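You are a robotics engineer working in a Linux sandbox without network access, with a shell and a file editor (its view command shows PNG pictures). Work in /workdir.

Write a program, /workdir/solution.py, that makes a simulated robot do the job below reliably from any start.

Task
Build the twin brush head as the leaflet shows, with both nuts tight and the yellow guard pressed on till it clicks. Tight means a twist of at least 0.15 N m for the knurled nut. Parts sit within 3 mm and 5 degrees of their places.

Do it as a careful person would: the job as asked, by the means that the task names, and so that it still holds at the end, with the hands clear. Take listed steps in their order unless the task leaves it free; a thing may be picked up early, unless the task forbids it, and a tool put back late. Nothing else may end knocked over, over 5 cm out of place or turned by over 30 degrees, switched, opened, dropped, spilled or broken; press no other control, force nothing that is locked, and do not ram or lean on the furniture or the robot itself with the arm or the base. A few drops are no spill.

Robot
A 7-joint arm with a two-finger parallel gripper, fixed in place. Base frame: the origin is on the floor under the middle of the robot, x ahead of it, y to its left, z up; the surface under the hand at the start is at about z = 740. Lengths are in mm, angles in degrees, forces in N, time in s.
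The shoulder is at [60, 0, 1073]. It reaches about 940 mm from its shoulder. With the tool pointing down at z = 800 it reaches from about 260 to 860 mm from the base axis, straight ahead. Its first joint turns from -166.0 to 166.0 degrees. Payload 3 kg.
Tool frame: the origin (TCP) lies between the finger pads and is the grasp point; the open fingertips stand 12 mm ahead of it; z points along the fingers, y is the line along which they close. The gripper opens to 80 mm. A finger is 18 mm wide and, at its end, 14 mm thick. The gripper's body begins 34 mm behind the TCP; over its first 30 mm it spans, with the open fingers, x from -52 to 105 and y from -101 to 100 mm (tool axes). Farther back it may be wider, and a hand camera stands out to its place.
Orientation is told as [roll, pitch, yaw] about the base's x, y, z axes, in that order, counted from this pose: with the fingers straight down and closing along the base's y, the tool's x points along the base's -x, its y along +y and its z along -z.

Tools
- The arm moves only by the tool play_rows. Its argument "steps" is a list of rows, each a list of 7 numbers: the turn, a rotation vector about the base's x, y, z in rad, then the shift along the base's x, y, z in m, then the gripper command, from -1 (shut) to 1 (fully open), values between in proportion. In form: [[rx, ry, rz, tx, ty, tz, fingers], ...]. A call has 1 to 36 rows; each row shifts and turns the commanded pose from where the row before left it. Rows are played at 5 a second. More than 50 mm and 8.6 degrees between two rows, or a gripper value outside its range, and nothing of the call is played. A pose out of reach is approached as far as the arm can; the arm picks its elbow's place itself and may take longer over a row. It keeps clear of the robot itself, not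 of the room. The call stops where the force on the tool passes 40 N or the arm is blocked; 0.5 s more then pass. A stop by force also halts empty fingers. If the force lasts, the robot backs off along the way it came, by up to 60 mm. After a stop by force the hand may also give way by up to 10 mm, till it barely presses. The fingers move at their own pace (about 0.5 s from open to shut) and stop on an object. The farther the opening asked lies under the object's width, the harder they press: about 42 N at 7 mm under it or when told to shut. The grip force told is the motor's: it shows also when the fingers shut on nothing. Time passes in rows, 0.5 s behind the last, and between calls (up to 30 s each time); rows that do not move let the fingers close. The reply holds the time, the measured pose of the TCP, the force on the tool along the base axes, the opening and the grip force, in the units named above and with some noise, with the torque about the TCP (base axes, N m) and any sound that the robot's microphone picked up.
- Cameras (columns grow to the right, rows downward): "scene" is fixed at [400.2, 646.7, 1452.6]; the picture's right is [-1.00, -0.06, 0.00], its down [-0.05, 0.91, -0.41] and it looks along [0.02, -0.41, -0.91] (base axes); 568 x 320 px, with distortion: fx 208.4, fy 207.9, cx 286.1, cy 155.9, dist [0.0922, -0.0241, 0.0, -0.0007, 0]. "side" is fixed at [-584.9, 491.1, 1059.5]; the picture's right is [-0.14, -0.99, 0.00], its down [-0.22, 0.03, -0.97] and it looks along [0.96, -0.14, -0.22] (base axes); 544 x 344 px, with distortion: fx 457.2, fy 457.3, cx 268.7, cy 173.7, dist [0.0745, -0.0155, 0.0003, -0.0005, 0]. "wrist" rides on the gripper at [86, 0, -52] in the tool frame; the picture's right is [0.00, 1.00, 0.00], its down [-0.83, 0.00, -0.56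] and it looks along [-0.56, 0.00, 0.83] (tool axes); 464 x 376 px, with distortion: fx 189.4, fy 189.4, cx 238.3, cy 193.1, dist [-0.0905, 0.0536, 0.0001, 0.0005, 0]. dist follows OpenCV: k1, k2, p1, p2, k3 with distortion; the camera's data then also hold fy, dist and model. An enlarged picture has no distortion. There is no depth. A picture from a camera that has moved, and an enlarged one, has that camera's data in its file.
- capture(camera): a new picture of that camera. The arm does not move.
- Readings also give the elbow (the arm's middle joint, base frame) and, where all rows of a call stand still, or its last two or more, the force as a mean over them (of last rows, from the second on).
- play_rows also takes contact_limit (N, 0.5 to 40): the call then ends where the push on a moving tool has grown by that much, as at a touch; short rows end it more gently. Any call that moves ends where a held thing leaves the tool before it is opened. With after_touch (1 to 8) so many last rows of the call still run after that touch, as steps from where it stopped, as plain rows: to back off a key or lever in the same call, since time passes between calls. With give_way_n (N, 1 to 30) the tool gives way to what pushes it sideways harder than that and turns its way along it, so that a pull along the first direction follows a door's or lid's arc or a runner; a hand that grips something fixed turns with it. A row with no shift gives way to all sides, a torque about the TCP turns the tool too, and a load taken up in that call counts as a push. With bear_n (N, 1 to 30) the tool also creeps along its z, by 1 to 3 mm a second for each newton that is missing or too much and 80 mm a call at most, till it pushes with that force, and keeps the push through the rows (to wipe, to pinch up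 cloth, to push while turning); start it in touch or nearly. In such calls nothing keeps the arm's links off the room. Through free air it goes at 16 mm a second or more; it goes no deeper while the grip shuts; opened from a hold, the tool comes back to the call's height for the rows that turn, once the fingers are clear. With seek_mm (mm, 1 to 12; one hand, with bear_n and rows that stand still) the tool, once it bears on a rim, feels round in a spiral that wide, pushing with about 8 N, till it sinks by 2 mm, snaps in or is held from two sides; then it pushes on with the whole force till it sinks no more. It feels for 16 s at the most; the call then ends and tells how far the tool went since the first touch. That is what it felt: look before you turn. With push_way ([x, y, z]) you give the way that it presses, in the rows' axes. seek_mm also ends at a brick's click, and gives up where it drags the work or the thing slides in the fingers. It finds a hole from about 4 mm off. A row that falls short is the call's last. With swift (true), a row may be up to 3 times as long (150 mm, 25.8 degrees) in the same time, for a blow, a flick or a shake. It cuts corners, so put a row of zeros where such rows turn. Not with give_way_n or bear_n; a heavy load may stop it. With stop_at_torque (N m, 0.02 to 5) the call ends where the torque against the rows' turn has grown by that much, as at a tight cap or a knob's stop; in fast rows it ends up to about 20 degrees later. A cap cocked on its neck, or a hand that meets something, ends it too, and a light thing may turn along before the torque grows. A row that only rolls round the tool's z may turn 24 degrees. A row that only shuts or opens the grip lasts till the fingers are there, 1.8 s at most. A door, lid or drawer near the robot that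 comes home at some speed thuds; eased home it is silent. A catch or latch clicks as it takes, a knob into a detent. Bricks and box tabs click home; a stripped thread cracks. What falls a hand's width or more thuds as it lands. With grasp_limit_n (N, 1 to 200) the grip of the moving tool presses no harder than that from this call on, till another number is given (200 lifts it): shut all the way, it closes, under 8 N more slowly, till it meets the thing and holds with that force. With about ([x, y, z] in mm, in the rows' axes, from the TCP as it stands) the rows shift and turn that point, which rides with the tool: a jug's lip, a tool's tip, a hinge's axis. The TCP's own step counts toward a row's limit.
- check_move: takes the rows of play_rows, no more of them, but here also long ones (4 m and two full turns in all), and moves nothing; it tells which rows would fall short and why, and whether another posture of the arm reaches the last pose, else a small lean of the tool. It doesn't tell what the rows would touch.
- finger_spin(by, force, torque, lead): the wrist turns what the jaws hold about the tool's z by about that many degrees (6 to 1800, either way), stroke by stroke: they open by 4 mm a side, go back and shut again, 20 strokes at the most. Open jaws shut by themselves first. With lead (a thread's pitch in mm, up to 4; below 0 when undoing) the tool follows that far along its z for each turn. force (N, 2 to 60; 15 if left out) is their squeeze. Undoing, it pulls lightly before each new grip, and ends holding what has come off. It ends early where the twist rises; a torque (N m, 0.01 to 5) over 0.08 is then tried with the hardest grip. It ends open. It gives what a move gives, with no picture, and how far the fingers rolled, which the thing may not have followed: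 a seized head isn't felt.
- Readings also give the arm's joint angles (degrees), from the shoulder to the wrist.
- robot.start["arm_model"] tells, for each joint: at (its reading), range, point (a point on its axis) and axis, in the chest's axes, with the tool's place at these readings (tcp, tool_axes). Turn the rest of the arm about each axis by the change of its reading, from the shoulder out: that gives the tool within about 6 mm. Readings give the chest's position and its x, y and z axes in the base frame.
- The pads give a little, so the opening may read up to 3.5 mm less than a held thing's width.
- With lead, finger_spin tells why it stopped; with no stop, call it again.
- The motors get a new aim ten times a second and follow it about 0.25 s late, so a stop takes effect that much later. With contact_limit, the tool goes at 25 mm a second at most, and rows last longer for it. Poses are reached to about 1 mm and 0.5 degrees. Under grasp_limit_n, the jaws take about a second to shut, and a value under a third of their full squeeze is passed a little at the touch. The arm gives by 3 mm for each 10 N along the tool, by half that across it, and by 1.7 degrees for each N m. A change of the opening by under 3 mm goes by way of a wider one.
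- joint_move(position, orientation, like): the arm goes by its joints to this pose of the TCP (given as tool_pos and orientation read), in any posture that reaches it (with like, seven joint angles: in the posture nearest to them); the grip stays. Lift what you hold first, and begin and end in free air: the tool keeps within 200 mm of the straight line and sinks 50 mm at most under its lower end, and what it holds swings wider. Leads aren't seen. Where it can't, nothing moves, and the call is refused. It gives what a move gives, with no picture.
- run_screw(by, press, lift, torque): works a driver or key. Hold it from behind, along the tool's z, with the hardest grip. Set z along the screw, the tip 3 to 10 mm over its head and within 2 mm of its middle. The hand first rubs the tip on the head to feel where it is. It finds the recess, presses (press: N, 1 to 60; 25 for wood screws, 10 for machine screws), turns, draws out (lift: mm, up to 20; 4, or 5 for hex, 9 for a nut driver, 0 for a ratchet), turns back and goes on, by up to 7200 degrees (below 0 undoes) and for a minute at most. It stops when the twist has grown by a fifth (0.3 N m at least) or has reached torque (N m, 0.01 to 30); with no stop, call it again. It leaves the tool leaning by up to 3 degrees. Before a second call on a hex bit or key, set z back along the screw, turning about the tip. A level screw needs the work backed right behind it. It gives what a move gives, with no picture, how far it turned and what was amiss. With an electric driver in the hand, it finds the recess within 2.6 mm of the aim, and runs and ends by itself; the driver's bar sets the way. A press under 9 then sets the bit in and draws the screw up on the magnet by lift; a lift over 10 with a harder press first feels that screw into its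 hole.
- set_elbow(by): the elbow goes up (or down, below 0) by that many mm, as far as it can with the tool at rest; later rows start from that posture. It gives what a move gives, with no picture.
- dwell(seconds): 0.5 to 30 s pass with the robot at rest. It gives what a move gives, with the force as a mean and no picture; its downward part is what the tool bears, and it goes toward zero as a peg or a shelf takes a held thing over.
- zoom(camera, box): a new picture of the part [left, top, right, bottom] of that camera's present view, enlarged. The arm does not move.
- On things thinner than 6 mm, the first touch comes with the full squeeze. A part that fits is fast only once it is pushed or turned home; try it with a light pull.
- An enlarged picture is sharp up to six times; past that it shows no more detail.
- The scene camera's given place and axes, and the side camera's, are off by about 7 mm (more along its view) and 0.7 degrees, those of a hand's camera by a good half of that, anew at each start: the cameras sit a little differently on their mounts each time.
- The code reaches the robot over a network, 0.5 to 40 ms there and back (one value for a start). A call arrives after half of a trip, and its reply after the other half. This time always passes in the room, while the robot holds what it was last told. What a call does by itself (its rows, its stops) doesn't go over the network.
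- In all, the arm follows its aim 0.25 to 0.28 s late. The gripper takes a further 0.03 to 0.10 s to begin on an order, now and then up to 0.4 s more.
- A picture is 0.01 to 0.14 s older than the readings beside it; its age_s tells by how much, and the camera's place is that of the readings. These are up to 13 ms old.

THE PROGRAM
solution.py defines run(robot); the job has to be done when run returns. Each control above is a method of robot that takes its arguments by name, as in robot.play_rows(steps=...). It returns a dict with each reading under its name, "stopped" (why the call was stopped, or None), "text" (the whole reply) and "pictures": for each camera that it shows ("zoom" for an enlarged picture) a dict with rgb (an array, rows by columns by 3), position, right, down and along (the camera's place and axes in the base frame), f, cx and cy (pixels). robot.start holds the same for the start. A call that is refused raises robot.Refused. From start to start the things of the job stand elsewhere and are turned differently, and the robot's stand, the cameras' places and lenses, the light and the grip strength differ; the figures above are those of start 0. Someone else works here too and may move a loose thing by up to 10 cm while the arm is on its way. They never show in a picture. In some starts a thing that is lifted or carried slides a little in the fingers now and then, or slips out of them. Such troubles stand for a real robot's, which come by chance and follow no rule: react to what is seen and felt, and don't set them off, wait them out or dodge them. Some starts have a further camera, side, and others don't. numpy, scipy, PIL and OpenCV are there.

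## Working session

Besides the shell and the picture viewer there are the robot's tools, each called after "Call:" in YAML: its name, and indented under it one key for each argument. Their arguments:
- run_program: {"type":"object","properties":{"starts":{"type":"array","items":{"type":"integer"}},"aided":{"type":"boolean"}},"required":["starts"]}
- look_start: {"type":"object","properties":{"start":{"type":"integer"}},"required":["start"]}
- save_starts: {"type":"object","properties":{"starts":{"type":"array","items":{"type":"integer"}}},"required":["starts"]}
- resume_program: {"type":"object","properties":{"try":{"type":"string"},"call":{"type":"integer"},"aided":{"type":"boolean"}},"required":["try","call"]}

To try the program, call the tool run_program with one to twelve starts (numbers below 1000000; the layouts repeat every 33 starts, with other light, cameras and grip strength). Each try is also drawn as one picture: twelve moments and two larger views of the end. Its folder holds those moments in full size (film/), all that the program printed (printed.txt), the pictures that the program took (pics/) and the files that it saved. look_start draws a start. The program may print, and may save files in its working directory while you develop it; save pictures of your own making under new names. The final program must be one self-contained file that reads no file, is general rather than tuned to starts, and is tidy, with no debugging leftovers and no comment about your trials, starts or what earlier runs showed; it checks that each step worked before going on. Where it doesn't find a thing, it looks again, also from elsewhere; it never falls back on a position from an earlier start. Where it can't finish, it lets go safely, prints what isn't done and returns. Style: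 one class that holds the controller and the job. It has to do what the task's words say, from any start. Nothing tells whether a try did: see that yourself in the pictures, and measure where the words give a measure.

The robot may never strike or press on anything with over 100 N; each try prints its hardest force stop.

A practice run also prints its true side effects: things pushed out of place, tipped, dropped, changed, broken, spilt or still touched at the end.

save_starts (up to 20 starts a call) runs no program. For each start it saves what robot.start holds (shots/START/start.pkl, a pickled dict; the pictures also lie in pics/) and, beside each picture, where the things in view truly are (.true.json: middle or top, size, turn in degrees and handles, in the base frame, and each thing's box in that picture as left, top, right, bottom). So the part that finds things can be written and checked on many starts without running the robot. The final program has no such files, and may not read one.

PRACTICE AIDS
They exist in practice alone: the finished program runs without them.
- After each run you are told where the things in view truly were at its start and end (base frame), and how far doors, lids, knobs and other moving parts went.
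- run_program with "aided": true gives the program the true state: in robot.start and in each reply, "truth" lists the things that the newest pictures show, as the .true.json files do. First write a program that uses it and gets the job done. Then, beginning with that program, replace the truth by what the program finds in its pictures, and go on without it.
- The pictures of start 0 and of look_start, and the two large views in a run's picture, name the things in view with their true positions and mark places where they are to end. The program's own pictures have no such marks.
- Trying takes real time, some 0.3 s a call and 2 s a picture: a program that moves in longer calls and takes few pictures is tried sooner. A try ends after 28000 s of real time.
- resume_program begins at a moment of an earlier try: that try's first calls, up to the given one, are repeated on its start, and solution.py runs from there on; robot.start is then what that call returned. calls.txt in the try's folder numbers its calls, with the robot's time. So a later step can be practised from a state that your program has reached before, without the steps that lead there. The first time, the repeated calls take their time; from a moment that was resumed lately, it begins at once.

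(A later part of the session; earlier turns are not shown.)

Call:
run_program:
  starts: [179144,176534,278341,297276,838754,308005,118697,371496,550319,121240,434716,41076]

```text
start 179144: the program ran to its end; ended at 1202 s after 555 calls; force stops 0; side effects: none; picture: runs/046_start179144/film.png
truly, at the start (base frame, mm): steel wire wheel middle [209.0, 721.0, 747.0], turned -155.0 degrees; spacer collar middle [447.0, 381.0, 747.0], turned 129.0 degrees; steel wire wheel middle [170.0, 562.0, 747.0], turned -109.0 degrees; spacer collar middle [526.0, 295.0, 747.0], turned -92.0 degrees; brass wire wheel middle [355.0, 652.0, 747.0], turned -124.0 degrees; spacer collar middle [805.0, 315.0, 747.0], turned 82.0 degrees; brass wire wheel middle [245.0, 632.0, 747.0], turned 30.0 degrees; spacer collar middle [426.0, 422.0, 747.0], turned -29.0 degrees; red nylon wheel middle [356.0, 792.0, 747.0], turned -134.0 degrees; spacer collar middle [675.0, 126.0, 747.0], turned -73.0 degrees; red nylon wheel middle [422.0, 712.0, 747.0], turned -76.0 degrees; spacer collar middle [341.0, 383.0, 747.0], turned 137.0 degrees; guide roller middle [505.0, 349.0, 760.0], turned -167.0 degrees; guide roller middle [792.0, 259.0, 760.0], turned 52.0 degrees; knurled nut middle [766.0, 444.0, 750.0], turned -146.0 degrees; knurled nut middle [605.0, 273.0, 750.0], turned 68.0 degrees
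truly, at the end (base frame, mm): steel wire wheel middle [505.0, 491.0, 804.0], turned -165.0 degrees; spacer collar middle [470.0, 526.0, 804.0], turned 135.0 degrees; steel wire wheel middle [470.0, 526.0, 790.0], turned -104.0 degrees; spacer collar middle [471.0, 526.0, 832.0], turned -45.0 degrees; brass wire wheel middle [471.0, 526.0, 818.0], turned -105.0 degrees; spacer collar middle [505.0, 492.0, 846.0], turned -105.0 degrees; brass wire wheel middle [505.0, 492.0, 832.0], turned 75.0 degrees; spacer collar middle [505.0, 491.0, 790.0], turned 15.0 degrees; red nylon wheel middle [471.0, 526.0, 846.0], turned 15.0 degrees; spacer collar middle [471.0, 526.0, 860.0], turned 15.0 degrees; red nylon wheel middle [506.0, 492.0, 860.0], turned -45.0 degrees; spacer collar middle [505.0, 491.0, 818.0], turned -165.0 degrees; guide roller middle [439.0, 485.0, 800.0], turned 154.0 degrees; guide roller middle [463.0, 460.0, 800.0], turned -57.0 degrees; knurled nut middle [505.0, 492.0, 878.0], turned 100.0 degrees; knurled nut middle [471.0, 526.0, 878.0], turned 126.0 degrees

start 176534: the program ran to its end; ended at 1371 s after 650 calls; force stops 0; side effects: none; picture: runs/046_start176534/film.png
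truly, at the start (base frame, mm): steel wire wheel middle [232.0, 582.0, 747.0], turned 7.0 degrees; spacer collar middle [534.0, 366.0, 747.0], turned -116.0 degrees; steel wire wheel middle [396.0, 709.0, 747.0], turned 128.0 degrees; spacer collar middle [312.0, 370.0, 747.0], turned -118.0 degrees; brass wire wheel middle [144.0, 686.0, 747.0], turned -59.0 degrees; spacer collar middle [700.0, 403.0, 747.0], turned -1.0 degrees; brass wire wheel middle [213.0, 830.0, 747.0], turned -94.0 degrees; spacer collar middle [291.0, 676.0, 747.0], turned 128.0 degrees; red nylon wheel middle [67.0, 626.0, 747.0], turned -35.0 degrees; spacer collar middle [596.0, 411.0, 747.0], turned 95.0 degrees; red nylon wheel middle [337.0, 766.0, 747.0], turned -33.0 degrees; spacer collar middle [628.0, 311.0, 747.0], turned 178.0 degrees; guide roller middle [506.0, 220.0, 760.0], turned -74.0 degrees; guide roller middle [621.0, 151.0, 760.0], turned -173.0 degrees; knurled nut middle [551.0, 565.0, 750.0], turned 147.0 degrees; knurled nut middle [692.0, 324.0, 750.0], turned 156.0 degrees
truly, at the end (base frame, mm): steel wire wheel middle [400.0, 527.0, 790.0], turned 15.0 degrees; spacer collar middle [400.0, 526.0, 804.0], turned -45.0 degrees; steel wire wheel middle [435.0, 491.0, 804.0], turned -165.0 degrees; spacer collar middle [435.0, 491.0, 790.0], turned 15.0 degrees; brass wire wheel middle [435.0, 492.0, 832.0], turned -45.0 degrees; spacer collar middle [400.0, 526.0, 860.0], turned 74.0 degrees; brass wire wheel middle [400.0, 526.0, 818.0], turned -45.0 degrees; spacer collar middle [400.0, 526.0, 832.0], turned 133.0 degrees; red nylon wheel middle [400.0, 526.0, 846.0], turned -45.0 degrees; spacer collar middle [435.0, 492.0, 818.0], turned 135.0 degrees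; red nylon wheel middle [435.0, 492.0, 860.0], turned 15.0 degrees; spacer collar middle [435.0, 492.0, 846.0], turned -105.0 degrees; guide roller middle [368.0, 484.0, 800.0], turned 135.0 degrees; guide roller middle [393.0, 460.0, 800.0], turned -125.0 degrees; knurled nut middle [400.0, 526.0, 878.0], turned -162.0 degrees; knurled nut middle [435.0, 492.0, 878.0], turned -141.0 degrees

start 278341: the program ran to its end; ended at 1113 s after 533 calls; force stops 0; side effects: none; picture: runs/046_start278341/film.png
truly, at the start (base frame, mm): steel wire wheel middle [661.0, 513.0, 747.0], turned -16.0 degrees; spacer collar middle [586.0, 11.0, 747.0], turned 132.0 degrees; steel wire wheel middle [726.0, 305.0, 747.0], turned -34.0 degrees; spacer collar middle [540.0, -90.0, 747.0], turned 19.0 degrees; brass wire wheel middle [427.0, 484.0, 747.0], turned 0.0 degrees; spacer collar middle [699.0, 153.0, 747.0], turned -48.0 degrees; brass wire wheel middle [671.0, 424.0, 747.0], turned 178.0 degrees; spacer collar middle [489.0, 164.0, 747.0], turned 57.0 degrees; red nylon wheel middle [570.0, 438.0, 747.0], turned 76.0 degrees; spacer collar middle [637.0, 342.0, 747.0], turned -78.0 degrees; red nylon wheel middle [432.0, 266.0, 747.0], turned 135.0 degrees; spacer collar middle [440.0, 27.0, 747.0], turned -82.0 degrees; guide roller middle [613.0, 70.0, 760.0], turned 134.0 degrees; guide roller middle [639.0, -166.0, 760.0], turned -66.0 degrees; knurled nut middle [718.0, 42.0, 750.0], turned -120.0 degrees; knurled nut middle [694.0, -22.0, 750.0], turned -78.0 degrees
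truly, at the end (base frame, mm): steel wire wheel middle [605.0, 191.0, 804.0], turned -30.0 degrees; spacer collar middle [605.0, 239.0, 832.0], turned 150.0 degrees; steel wire wheel middle [605.0, 239.0, 790.0], turned 90.0 degrees; spacer collar middle [605.0, 239.0, 860.0], turned -90.0 degrees; brass wire wheel middle [605.0, 190.0, 832.0], turned -31.0 degrees; spacer collar middle [605.0, 190.0, 790.0], turned -90.0 degrees; brass wire wheel middle [605.0, 239.0, 818.0], turned -150.0 degrees; spacer collar middle [605.0, 239.0, 804.0], turned 150.0 degrees; red nylon wheel middle [605.0, 190.0, 860.0], turned 90.0 degrees; red nylon wheel middle [605.0, 239.0, 846.0], turned 91.0 degrees; spacer collar middle [605.0, 190.0, 846.0], turned -31.0 degrees; guide roller middle [553.0, 232.0, 800.0], turned 72.0 degrees; guide roller middle [553.0, 198.0, 800.0], turned 179.0 degrees; knurled nut middle [605.0, 239.0, 878.0], turned -57.0 degrees; knurled nut middle [605.0, 190.0, 878.0], turned -56.0 degrees; yellow guard middle [639.0, 215.0, 828.0], turned -90.0 degrees

start 297276: the program ran to its end; ended at 1066 s after 493 calls; force stops 0; side effects: none; picture: runs/046_start297276/film.png
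truly, at the start (base frame, mm): steel wire wheel middle [451.0, 357.0, 747.0], turned -157.0 degrees; spacer collar middle [648.0, -146.0, 747.0], turned 116.0 degrees; steel wire wheel middle [662.0, 356.0, 747.0], turned -177.0 degrees; spacer collar middle [660.0, 127.0, 747.0], turned -180.0 degrees; brass wire wheel middle [390.0, 472.0, 747.0], turned 13.0 degrees; spacer collar middle [440.0, -89.0, 747.0], turned 58.0 degrees; brass wire wheel middle [548.0, 474.0, 747.0], turned -103.0 degrees; spacer collar middle [561.0, 34.0, 747.0], turned -21.0 degrees; red nylon wheel middle [348.0, 363.0, 747.0], turned 52.0 degrees; spacer collar middle [412.0, 28.0, 747.0], turned -90.0 degrees; red nylon wheel middle [568.0, 350.0, 747.0], turned 65.0 degrees; spacer collar middle [628.0, 13.0, 747.0], turned -69.0 degrees; guide roller middle [383.0, 78.0, 760.0], turned 67.0 degrees; guide roller middle [417.0, -34.0, 760.0], turned 101.0 degrees; knurled nut middle [578.0, -146.0, 750.0], turned 70.0 degrees; knurled nut middle [570.0, -86.0, 750.0], turned 114.0 degrees
truly, at the end (base frame, mm): steel wire wheel middle [555.0, 190.0, 804.0], turned 90.0 degrees; spacer collar middle [555.0, 239.0, 860.0], turned -151.0 degrees; steel wire wheel middle [555.0, 239.0, 790.0], turned -90.0 degrees; spacer collar middle [555.0, 190.0, 790.0], turned 150.0 degrees; brass wire wheel middle [555.0, 190.0, 832.0], turned 30.0 degrees; brass wire wheel middle [555.0, 239.0, 818.0], turned -90.0 degrees; spacer collar middle [555.0, 239.0, 804.0], turned 30.0 degrees; red nylon wheel middle [555.0, 190.0, 860.0], turned 150.0 degrees; spacer collar middle [555.0, 239.0, 832.0], turned -90.0 degrees; red nylon wheel middle [555.0, 239.0, 846.0], turned -150.0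 degrees; spacer collar middle [555.0, 190.0, 818.0], turned -30.0 degrees; guide roller middle [503.0, 231.0, 800.0], turned 8.0 degrees; guide roller middle [503.0, 197.0, 800.0], turned 61.0 degrees; knurled nut middle [555.0, 190.0, 878.0], turned -160.0 degrees; knurled nut middle [555.0, 239.0, 878.0], turned 153.0 degrees; yellow guard middle [590.0, 215.0, 828.0], turned -90.0 degrees

start 838754: the program ran to its end; ended at 1136 s after 554 calls; force stops 0; side effects: none; picture: runs/046_start838754/film.png
truly, at the start (base frame, mm): steel wire wheel middle [634.0, 492.0, 747.0], turned 65.0 degrees; spacer collar middle [433.0, 256.0, 747.0], turned 32.0 degrees; steel wire wheel middle [385.0, 548.0, 747.0], turned 172.0 degrees; spacer collar middle [717.0, 429.0, 747.0], turned 153.0 degrees; brass wire wheel middle [190.0, 527.0, 747.0], turned 2.0 degrees; spacer collar middle [849.0, 334.0, 747.0], turned -18.0 degrees; brass wire wheel middle [462.0, 686.0, 747.0], turned -105.0 degrees; spacer collar middle [386.0, 424.0, 747.0], turned 141.0 degrees; red nylon wheel middle [330.0, 364.0, 747.0], turned 44.0 degrees; spacer collar middle [787.0, 79.0, 747.0], turned 127.0 degrees; red nylon wheel middle [527.0, 561.0, 747.0], turned 1.0 degrees; spacer collar middle [408.0, 318.0, 747.0], turned -174.0 degrees; guide roller middle [592.0, 47.0, 760.0], turned 65.0 degrees; guide roller middle [481.0, 286.0, 760.0], turned -67.0 degrees; knurled nut middle [662.0, 89.0, 750.0], turned 6.0 degrees; knurled nut middle [717.0, 120.0, 750.0], turned 178.0 degrees
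truly, at the end (base frame, mm): steel wire wheel middle [541.0, 385.0, 790.0], turned -165.0 degrees; spacer collar middle [576.0, 350.0, 818.0], turned 135.0 degrees; steel wire wheel middle [576.0, 351.0, 804.0], turned -165.0 degrees; spacer collar middle [541.0, 385.0, 804.0], turned -166.0 degrees; brass wire wheel middle [576.0, 350.0, 832.0], turned 15.0 degrees; spacer collar middle [542.0, 385.0, 860.0], turned -105.0 degrees; brass wire wheel middle [541.0, 385.0, 818.0], turned -45.0 degrees; spacer collar middle [541.0, 385.0, 832.0], turned -165.0 degrees; red nylon wheel middle [542.0, 385.0, 846.0], turned 75.0 degrees; spacer collar middle [576.0, 350.0, 846.0], turned 136.0 degrees; red nylon wheel middle [576.0, 350.0, 860.0], turned 15.0 degrees; spacer collar middle [576.0, 351.0, 790.0], turned -45.0 degrees; guide roller middle [534.0, 319.0, 800.0], turned 59.0 degrees; guide roller middle [510.0, 343.0, 800.0], turned -85.0 degrees; knurled nut middle [576.0, 350.0, 878.0], turned 88.0 degrees; knurled nut middle [541.0, 385.0, 878.0], turned -101.0 degrees

start 308005: the program ran to its end; ended at 1054 s after 524 calls; force stops 0; side effects: none; picture: runs/046_start308005/film.png
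truly, at the start (base frame, mm): steel wire wheel middle [615.0, -96.0, 747.0], turned 34.0 degrees; spacer collar middle [399.0, -416.0, 747.0], turned 175.0 degrees; steel wire wheel middle [437.0, -270.0, 747.0], turned 178.0 degrees; spacer collar middle [508.0, -617.0, 747.0], turned -4.0 degrees; brass wire wheel middle [825.0, -54.0, 747.0], turned 43.0 degrees; spacer collar middle [342.0, -406.0, 747.0], turned 130.0 degrees; brass wire wheel middle [837.0, -197.0, 747.0], turned -65.0 degrees; spacer collar middle [753.0, -369.0, 747.0], turned -102.0 degrees; red nylon wheel middle [744.0, -143.0, 747.0], turned 57.0 degrees; spacer collar middle [528.0, -81.0, 747.0], turned -108.0 degrees; red nylon wheel middle [524.0, -221.0, 747.0], turned -157.0 degrees; spacer collar middle [442.0, -463.0, 747.0], turned -116.0 degrees; guide roller middle [415.0, -604.0, 760.0], turned -66.0 degrees; guide roller middle [295.0, -493.0, 760.0], turned -155.0 degrees; knurled nut middle [317.0, -338.0, 750.0], turned 80.0 degrees; knurled nut middle [510.0, -395.0, 750.0], turned 41.0 degrees
truly, at the end (base frame, mm): steel wire wheel middle [598.0, -329.0, 804.0], turned -136.0 degrees; spacer collar middle [598.0, -328.0, 818.0], turned -135.0 degrees; steel wire wheel middle [632.0, -294.0, 790.0], turned -135.0 degrees; spacer collar middle [632.0, -294.0, 860.0], turned -15.0 degrees; brass wire wheel middle [598.0, -329.0, 832.0], turned 45.0 degrees; spacer collar middle [598.0, -329.0, 846.0], turned -135.0 degrees; brass wire wheel middle [632.0, -294.0, 818.0], turned -15.0 degrees; spacer collar middle [598.0, -328.0, 790.0], turned -74.0 degrees; red nylon wheel middle [598.0, -328.0, 860.0], turned 45.0 degrees; spacer collar middle [632.0, -294.0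, 832.0], turned -75.0 degrees; red nylon wheel middle [632.0, -294.0, 846.0], turned -75.0 degrees; spacer collar middle [632.0, -294.0, 804.0], turned -75.0 degrees; guide roller middle [590.0, -263.0, 800.0], turned -15.0 degrees; guide roller middle [566.0, -286.0, 800.0], turned -179.0 degrees; knurled nut middle [598.0, -329.0, 878.0], turned 132.0 degrees; knurled nut middle [632.0, -294.0, 878.0], turned 67.0 degrees

start 118697: the program ran to its end; ended at 1198 s after 562 calls; force stops 0; side effects: none; picture: runs/046_start118697/film.png
truly, at the start (base frame, mm): steel wire wheel middle [249.0, 322.0, 747.0], turned -109.0 degrees; spacer collar middle [448.0, 290.0, 747.0], turned 136.0 degrees; steel wire wheel middle [184.0, 445.0, 747.0], turned 17.0 degrees; spacer collar middle [353.0, 316.0, 747.0], turned 86.0 degrees; brass wire wheel middle [261.0, 585.0, 747.0], turned 107.0 degrees; spacer collar middle [546.0, 475.0, 747.0], turned -89.0 degrees; brass wire wheel middle [349.0, 762.0, 747.0], turned -154.0 degrees; spacer collar middle [546.0, 252.0, 747.0], turned -90.0 degrees; red nylon wheel middle [86.0, 571.0, 747.0], turned 49.0 degrees; spacer collar middle [677.0, 417.0, 747.0], turned 29.0 degrees; red nylon wheel middle [460.0, 554.0, 747.0], turned 151.0 degrees; spacer collar middle [270.0, 407.0, 747.0], turned 23.0 degrees; guide roller middle [601.0, 151.0, 760.0], turned 58.0 degrees; guide roller middle [626.0, 85.0, 760.0], turned 48.0 degrees; knurled nut middle [384.0, 216.0, 750.0], turned 105.0 degrees; knurled nut middle [437.0, 111.0, 750.0], turned 65.0 degrees
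truly, at the end (base frame, mm): steel wire wheel middle [400.0, 456.0, 790.0], turned -45.0 degrees; spacer collar middle [400.0, 456.0, 832.0], turned -165.0 degrees; steel wire wheel middle [434.0, 421.0, 804.0], turned 15.0 degrees; spacer collar middle [400.0, 456.0, 804.0], turned 134.0 degrees; brass wire wheel middle [400.0, 456.0, 818.0], turned 135.0 degrees; spacer collar middle [434.0, 421.0, 790.0], turned -165.0 degrees; brass wire wheel middle [435.0, 421.0, 832.0], turned -165.0 degrees; spacer collar middle [400.0, 456.0, 860.0], turned 15.0 degrees; red nylon wheel middle [435.0, 421.0, 860.0], turned 77.0 degrees; spacer collar middle [435.0, 421.0, 846.0], turned 76.0 degrees; red nylon wheel middle [400.0, 456.0, 846.0], turned 75.0 degrees; spacer collar middle [434.0, 421.0, 818.0], turned 136.0 degrees; guide roller middle [368.0, 414.0, 800.0], turned 41.0 degrees; guide roller middle [393.0, 390.0, 800.0], turned 98.0 degrees; knurled nut middle [400.0, 456.0, 878.0], turned 162.0 degrees; knurled nut middle [435.0, 421.0, 878.0], turned 139.0 degrees

start 371496: the program ran to its end; ended at 1396 s after 679 calls; force stops 0; side effects: none; picture: runs/046_start371496/film.png
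truly, at the start (base frame, mm): steel wire wheel middle [561.0, 481.0, 747.0], turned -144.0 degrees; spacer collar middle [287.0, 299.0, 747.0], turned -44.0 degrees; steel wire wheel middle [265.0, 539.0, 747.0], turned 144.0 degrees; spacer collar middle [349.0, 279.0, 747.0], turned 105.0 degrees; brass wire wheel middle [214.0, 674.0, 747.0], turned 133.0 degrees; spacer collar middle [456.0, 308.0, 747.0], turned 61.0 degrees; brass wire wheel middle [254.0, 759.0, 747.0], turned 131.0 degrees; spacer collar middle [566.0, 153.0, 747.0], turned 143.0 degrees; red nylon wheel middle [155.0, 552.0, 747.0], turned 139.0 degrees; spacer collar middle [492.0, 175.0, 747.0], turned 148.0 degrees; red nylon wheel middle [368.0, 642.0, 747.0], turned -4.0 degrees; spacer collar middle [528.0, 205.0, 747.0], turned -79.0 degrees; guide roller middle [577.0, 53.0, 760.0], turned 90.0 degrees; guide roller middle [748.0, 219.0, 760.0], turned 61.0 degrees; knurled nut middle [715.0, 376.0, 750.0], turned -57.0 degrees; knurled nut middle [635.0, 87.0, 750.0], turned 81.0 degrees
truly, at the end (base frame, mm): steel wire wheel middle [434.0, 421.0, 804.0], turned 75.0 degrees; spacer collar middle [435.0, 421.0, 818.0], turned 15.0 degrees; steel wire wheel middle [400.0, 456.0, 790.0], turned -165.0 degrees; spacer collar middle [400.0, 456.0, 804.0], turned 135.0 degrees; brass wire wheel middle [400.0, 456.0, 818.0], turned 135.0 degrees; spacer collar middle [434.0, 421.0, 790.0], turned 76.0 degrees; brass wire wheel middle [435.0, 421.0, 832.0], turned 134.0 degrees; spacer collar middle [400.0, 455.0, 860.0], turned -104.0 degrees; red nylon wheel middle [435.0, 421.0, 860.0], turned 136.0 degrees; spacer collar middle [435.0, 421.0, 846.0], turned 135.0 degrees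; red nylon wheel middle [400.0, 456.0, 846.0], turned 15.0 degrees; spacer collar middle [400.0, 456.0, 832.0], turned 15.0 degrees; guide roller middle [393.0, 390.0, 800.0], turned 84.0 degrees; guide roller middle [368.0, 414.0, 800.0], turned 36.0 degrees; knurled nut middle [400.0, 456.0, 878.0], turned 177.0 degrees; knurled nut middle [435.0, 421.0, 878.0], turned -133.0 degrees

start 550319: the program ran to its end; ended at 1561 s after 724 calls; force stops 0; side effects: none; picture: runs/046_start550319/film.png
truly, at the start (base frame, mm): steel wire wheel middle [766.0, 404.0, 747.0], turned -20.0 degrees; spacer collar middle [664.0, 340.0, 747.0], turned -108.0 degrees; steel wire wheel middle [509.0, 296.0, 747.0], turned -105.0 degrees; spacer collar middle [443.0, -170.0, 747.0], turned 12.0 degrees; brass wire wheel middle [615.0, 423.0, 747.0], turned -164.0 degrees; spacer collar middle [616.0, -129.0, 747.0], turned -156.0 degrees; brass wire wheel middle [787.0, 253.0, 747.0], turned 58.0 degrees; spacer collar middle [634.0, -187.0, 747.0], turned -65.0 degrees; red nylon wheel middle [616.0, 506.0, 747.0], turned -96.0 degrees; spacer collar middle [609.0, 283.0, 747.0], turned -29.0 degrees; red nylon wheel middle [488.0, 398.0, 747.0], turned -138.0 degrees; spacer collar middle [657.0, 29.0, 747.0], turned 116.0 degrees; guide roller middle [819.0, 125.0, 760.0], turned -5.0 degrees; guide roller middle [459.0, -58.0, 760.0], turned 37.0 degrees; knurled nut middle [553.0, -127.0, 750.0], turned -11.0 degrees; knurled nut middle [538.0, 65.0, 750.0], turned 156.0 degrees
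truly, at the end (base frame, mm): steel wire wheel middle [655.0, 141.0, 804.0], turned -30.0 degrees; spacer collar middle [655.0, 141.0, 818.0], turned -150.0 degrees; steel wire wheel middle [655.0, 189.0, 790.0], turned -90.0 degrees; spacer collar middle [655.0, 189.0, 860.0], turned 90.0 degrees; brass wire wheel middle [655.0, 140.0, 832.0], turned -150.0 degrees; spacer collar middle [655.0, 189.0, 832.0], turned 149.0 degrees; brass wire wheel middle [655.0, 189.0, 818.0], turned 90.0 degrees; spacer collar middle [655.0, 140.0, 846.0], turned -29.0 degrees; red nylon wheel middle [655.0, 140.0, 860.0], turned -90.0 degrees; spacer collar middle [655.0, 140.0, 790.0], turned 150.0 degrees; red nylon wheel middle [655.0, 189.0, 846.0], turned -150.0 degrees; spacer collar middle [655.0, 189.0, 804.0], turned 149.0 degrees; guide roller middle [603.0, 182.0, 800.0], turned -39.0 degrees; guide roller middle [603.0, 148.0, 800.0], turned -15.0 degrees; knurled nut middle [655.0, 140.0, 878.0], turned -7.0 degrees; knurled nut middle [655.0, 189.0, 878.0], turned -135.0 degrees

start 121240: the program ran to its end; ended at 1072 s after 490 calls; force stops 0; side effects: none; picture: runs/046_start121240/film.png
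truly, at the start (base frame, mm): steel wire wheel middle [767.0, -244.0, 747.0], turned -120.0 degrees; spacer collar middle [235.0, -321.0, 747.0], turned 7.0 degrees; steel wire wheel middle [864.0, -127.0, 747.0], turned -61.0 degrees; spacer collar middle [498.0, -92.0, 747.0], turned 162.0 degrees; brass wire wheel middle [697.0, 111.0, 747.0], turned -3.0 degrees; spacer collar middle [460.0, -508.0, 747.0], turned 42.0 degrees; brass wire wheel middle [852.0, 52.0, 747.0], turned 57.0 degrees; spacer collar middle [640.0, -86.0, 747.0], turned 179.0 degrees; red nylon wheel middle [606.0, 39.0, 747.0], turned -21.0 degrees; spacer collar middle [529.0, -509.0, 747.0], turned 18.0 degrees; red nylon wheel middle [786.0, -81.0, 747.0], turned 42.0 degrees; spacer collar middle [422.0, -379.0, 747.0], turned -24.0 degrees; guide roller middle [403.0, -487.0, 760.0], turned 127.0 degrees; guide roller middle [637.0, -319.0, 760.0], turned -6.0 degrees; knurled nut middle [498.0, 1.0, 750.0], turned -18.0 degrees; knurled nut middle [530.0, -320.0, 750.0], turned -176.0 degrees
truly, at the end (base frame, mm): steel wire wheel middle [597.0, -188.0, 790.0], turned -15.0 degrees; spacer collar middle [597.0, -188.0, 860.0], turned 45.0 degrees; steel wire wheel middle [562.0, -222.0, 804.0], turned -75.0 degrees; spacer collar middle [597.0, -188.0, 804.0], turned -136.0 degrees; brass wire wheel middle [597.0, -188.0, 818.0], turned -15.0 degrees; spacer collar middle [562.0, -223.0, 846.0], turned -15.0 degrees; brass wire wheel middle [562.0, -223.0, 832.0], turned 45.0 degrees; spacer collar middle [562.0, -222.0, 790.0], turned -14.0 degrees; red nylon wheel middle [562.0, -223.0, 860.0], turned -14.0 degrees; spacer collar middle [597.0, -188.0, 832.0], turned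 45.0 degrees; red nylon wheel middle [597.0, -188.0, 846.0], turned 45.0 degrees; spacer collar middle [562.0, -223.0, 818.0], turned 166.0 degrees; guide roller middle [531.0, -180.0, 800.0], turned 93.0 degrees; guide roller middle [555.0, -156.0, 800.0], turned -146.0 degrees; knurled nut middle [562.0, -223.0, 878.0], turned -17.0 degrees; knurled nut middle [597.0, -188.0, 878.0], turned 164.0 degrees

start 434716: the program ran to its end; ended at 898 s after 441 calls; force stops 0; side effects: none; picture: runs/046_start434716/film.png
truly, at the start (base frame, mm): steel wire wheel middle [600.0, -9.0, 747.0], turned 51.0 degrees; spacer collar middle [629.0, -413.0, 747.0], turned 82.0 degrees; steel wire wheel middle [582.0, -121.0, 747.0], turned 48.0 degrees; spacer collar middle [320.0, -414.0, 747.0], turned 101.0 degrees; brass wire wheel middle [697.0, -50.0, 747.0], turned -116.0 degrees; spacer collar middle [465.0, -549.0, 747.0], turned 166.0 degrees; brass wire wheel middle [813.0, -204.0, 747.0], turned 133.0 degrees; spacer collar middle [182.0, -433.0, 747.0], turned 55.0 degrees; red nylon wheel middle [479.0, -189.0, 747.0], turned -110.0 degrees; spacer collar middle [499.0, -488.0, 747.0], turned -91.0 degrees; red nylon wheel middle [668.0, -267.0, 747.0], turned 37.0 degrees; spacer collar middle [284.0, -331.0, 747.0], turned -18.0 degrees; guide roller middle [314.0, -510.0, 760.0], turned -69.0 degrees; guide roller middle [344.0, -314.0, 760.0], turned 120.0 degrees; knurled nut middle [233.0, -584.0, 750.0], turned 3.0 degrees; knurled nut middle [385.0, -440.0, 750.0], turned -35.0 degrees
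truly, at the end (base frame, mm): steel wire wheel middle [492.0, -364.0, 804.0], turned 105.0 degrees; spacer collar middle [491.0, -364.0, 790.0], turned -135.0 degrees; steel wire wheel middle [527.0, -329.0, 790.0], turned 45.0 degrees; spacer collar middle [492.0, -364.0, 818.0], turned 105.0 degrees; brass wire wheel middle [492.0, -364.0, 832.0], turned -135.0 degrees; spacer collar middle [526.0, -329.0, 832.0], turned -135.0 degrees; brass wire wheel middle [527.0, -329.0, 818.0], turned 165.0 degrees; spacer collar middle [526.0, -330.0, 860.0], turned 105.0 degrees; red nylon wheel middle [526.0, -330.0, 846.0], turned -15.0 degrees; spacer collar middle [526.0, -329.0, 804.0], turned -75.0 degrees; red nylon wheel middle [491.0, -364.0, 860.0], turned 105.0 degrees; spacer collar middle [491.0, -364.0, 846.0], turned 45.0 degrees; guide roller middle [460.0, -322.0, 800.0], turned -96.0 degrees; guide roller middle [485.0, -298.0, 800.0], turned 78.0 degrees; knurled nut middle [492.0, -364.0, 878.0], turned 126.0 degrees; knurled nut middle [526.0, -329.0, 878.0], turned 0.0 degrees

start 41076: the program ran to its end; ended at 1254 s after 613 calls; force stops 0; side effects: none; picture: runs/046_start41076/film.png
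truly, at the start (base frame, mm): steel wire wheel middle [462.0, 538.0, 747.0], turned 88.0 degrees; spacer collar middle [647.0, 301.0, 747.0], turned 9.0 degrees; steel wire wheel middle [122.0, 414.0, 747.0], turned -106.0 degrees; spacer collar middle [520.0, 416.0, 747.0], turned -70.0 degrees; brass wire wheel middle [348.0, 652.0, 747.0], turned 127.0 degrees; spacer collar middle [564.0, 178.0, 747.0], turned -86.0 degrees; brass wire wheel middle [244.0, 671.0, 747.0], turned -155.0 degrees; spacer collar middle [573.0, 83.0, 747.0], turned -27.0 degrees; red nylon wheel middle [262.0, 556.0, 747.0], turned 178.0 degrees; spacer collar middle [305.0, 448.0, 747.0], turned 146.0 degrees; red nylon wheel middle [232.0, 364.0, 747.0], turned -28.0 degrees; spacer collar middle [562.0, 309.0, 747.0], turned 25.0 degrees; guide roller middle [707.0, 308.0, 760.0], turned -139.0 degrees; guide roller middle [527.0, -11.0, 760.0], turned -2.0 degrees; knurled nut middle [683.0, 196.0, 750.0], turned -73.0 degrees; knurled nut middle [504.0, 245.0, 750.0], turned 3.0 degrees
truly, at the end (base frame, mm): steel wire wheel middle [400.0, 385.0, 790.0], turned -165.0 degrees; spacer collar middle [435.0, 350.0, 818.0], turned 135.0 degrees; steel wire wheel middle [434.0, 350.0, 804.0], turned -105.0 degrees; spacer collar middle [435.0, 350.0, 790.0], turned -105.0 degrees; brass wire wheel middle [400.0, 385.0, 818.0], turned 135.0 degrees; spacer collar middle [400.0, 385.0, 832.0], turned 15.0 degrees; brass wire wheel middle [434.0, 350.0, 832.0], turned -105.0 degrees; spacer collar middle [400.0, 385.0, 860.0], turned -165.0 degrees; red nylon wheel middle [434.0, 350.0, 860.0], turned -165.0 degrees; spacer collar middle [400.0, 385.0, 804.0], turned -45.0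 degrees; red nylon wheel middle [400.0, 385.0, 846.0], turned 15.0 degrees; spacer collar middle [434.0, 351.0, 846.0], turned 15.0 degrees; guide roller middle [368.0, 343.0, 800.0], turned -164.0 degrees; guide roller middle [393.0, 319.0, 800.0], turned -3.0 degrees; knurled nut middle [435.0, 350.0, 878.0], turned 5.0 degrees; knurled nut middle [400.0, 385.0, 878.0], turned -2.0 degrees
```

```bash
cd /workdir && wc -c runs/046_*/printed.txt; cat tmp/ends.py; python3 tmp/ends.py 046; ls runs/046_start41076; tail -5 runs/046_start41076/calls.txt | cut -c1-250
```

```text
0 runs/046_start118697/printed.txt
0 runs/046_start121240/printed.txt
0 runs/046_start176534/printed.txt
0 runs/046_start179144/printed.txt
0 runs/046_start278341/printed.txt
0 runs/046_start297276/printed.txt
0 runs/046_start308005/printed.txt
0 runs/046_start371496/printed.txt
0 runs/046_start41076/printed.txt
0 runs/046_start434716/printed.txt
0 runs/046_start550319/printed.txt
0 runs/046_start838754/printed.txt
0 total
import sys,glob,numpy as np,cv2
from PIL import Image
run=sys.argv[1]; ims=[]
for d in sorted(glob.glob(f'runs/{run}_start*'),key=lambda d:int(d.split('start')[1])):
    f=sorted(glob.glob(d+'/pics/*_zoom.png'))[-1]
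    im=cv2.resize(np.array(Image.open(f).convert('RGB')),(400,300),interpolation=cv2.INTER_AREA)
    cv2.putText(im,d.split('start')[1],(5,25),0,0.8,(255,0,255),2); ims.append(im)
while len(ims)%3: ims.append(np.zeros_like(ims[0]))
Image.fromarray(np.vstack([np.hstack(ims[i:i+3]) for i in range(0,len(ims),3)])).save('tmp/ends.png')
calls.txt
film
film.png
pics
printed.txt
solution.py
609 1251.1 s play_rows
610 1251.8 s play_rows
611 1253.1 s play_rows
612 1253.1 s zoom
613 1254.4 s play_rows
```

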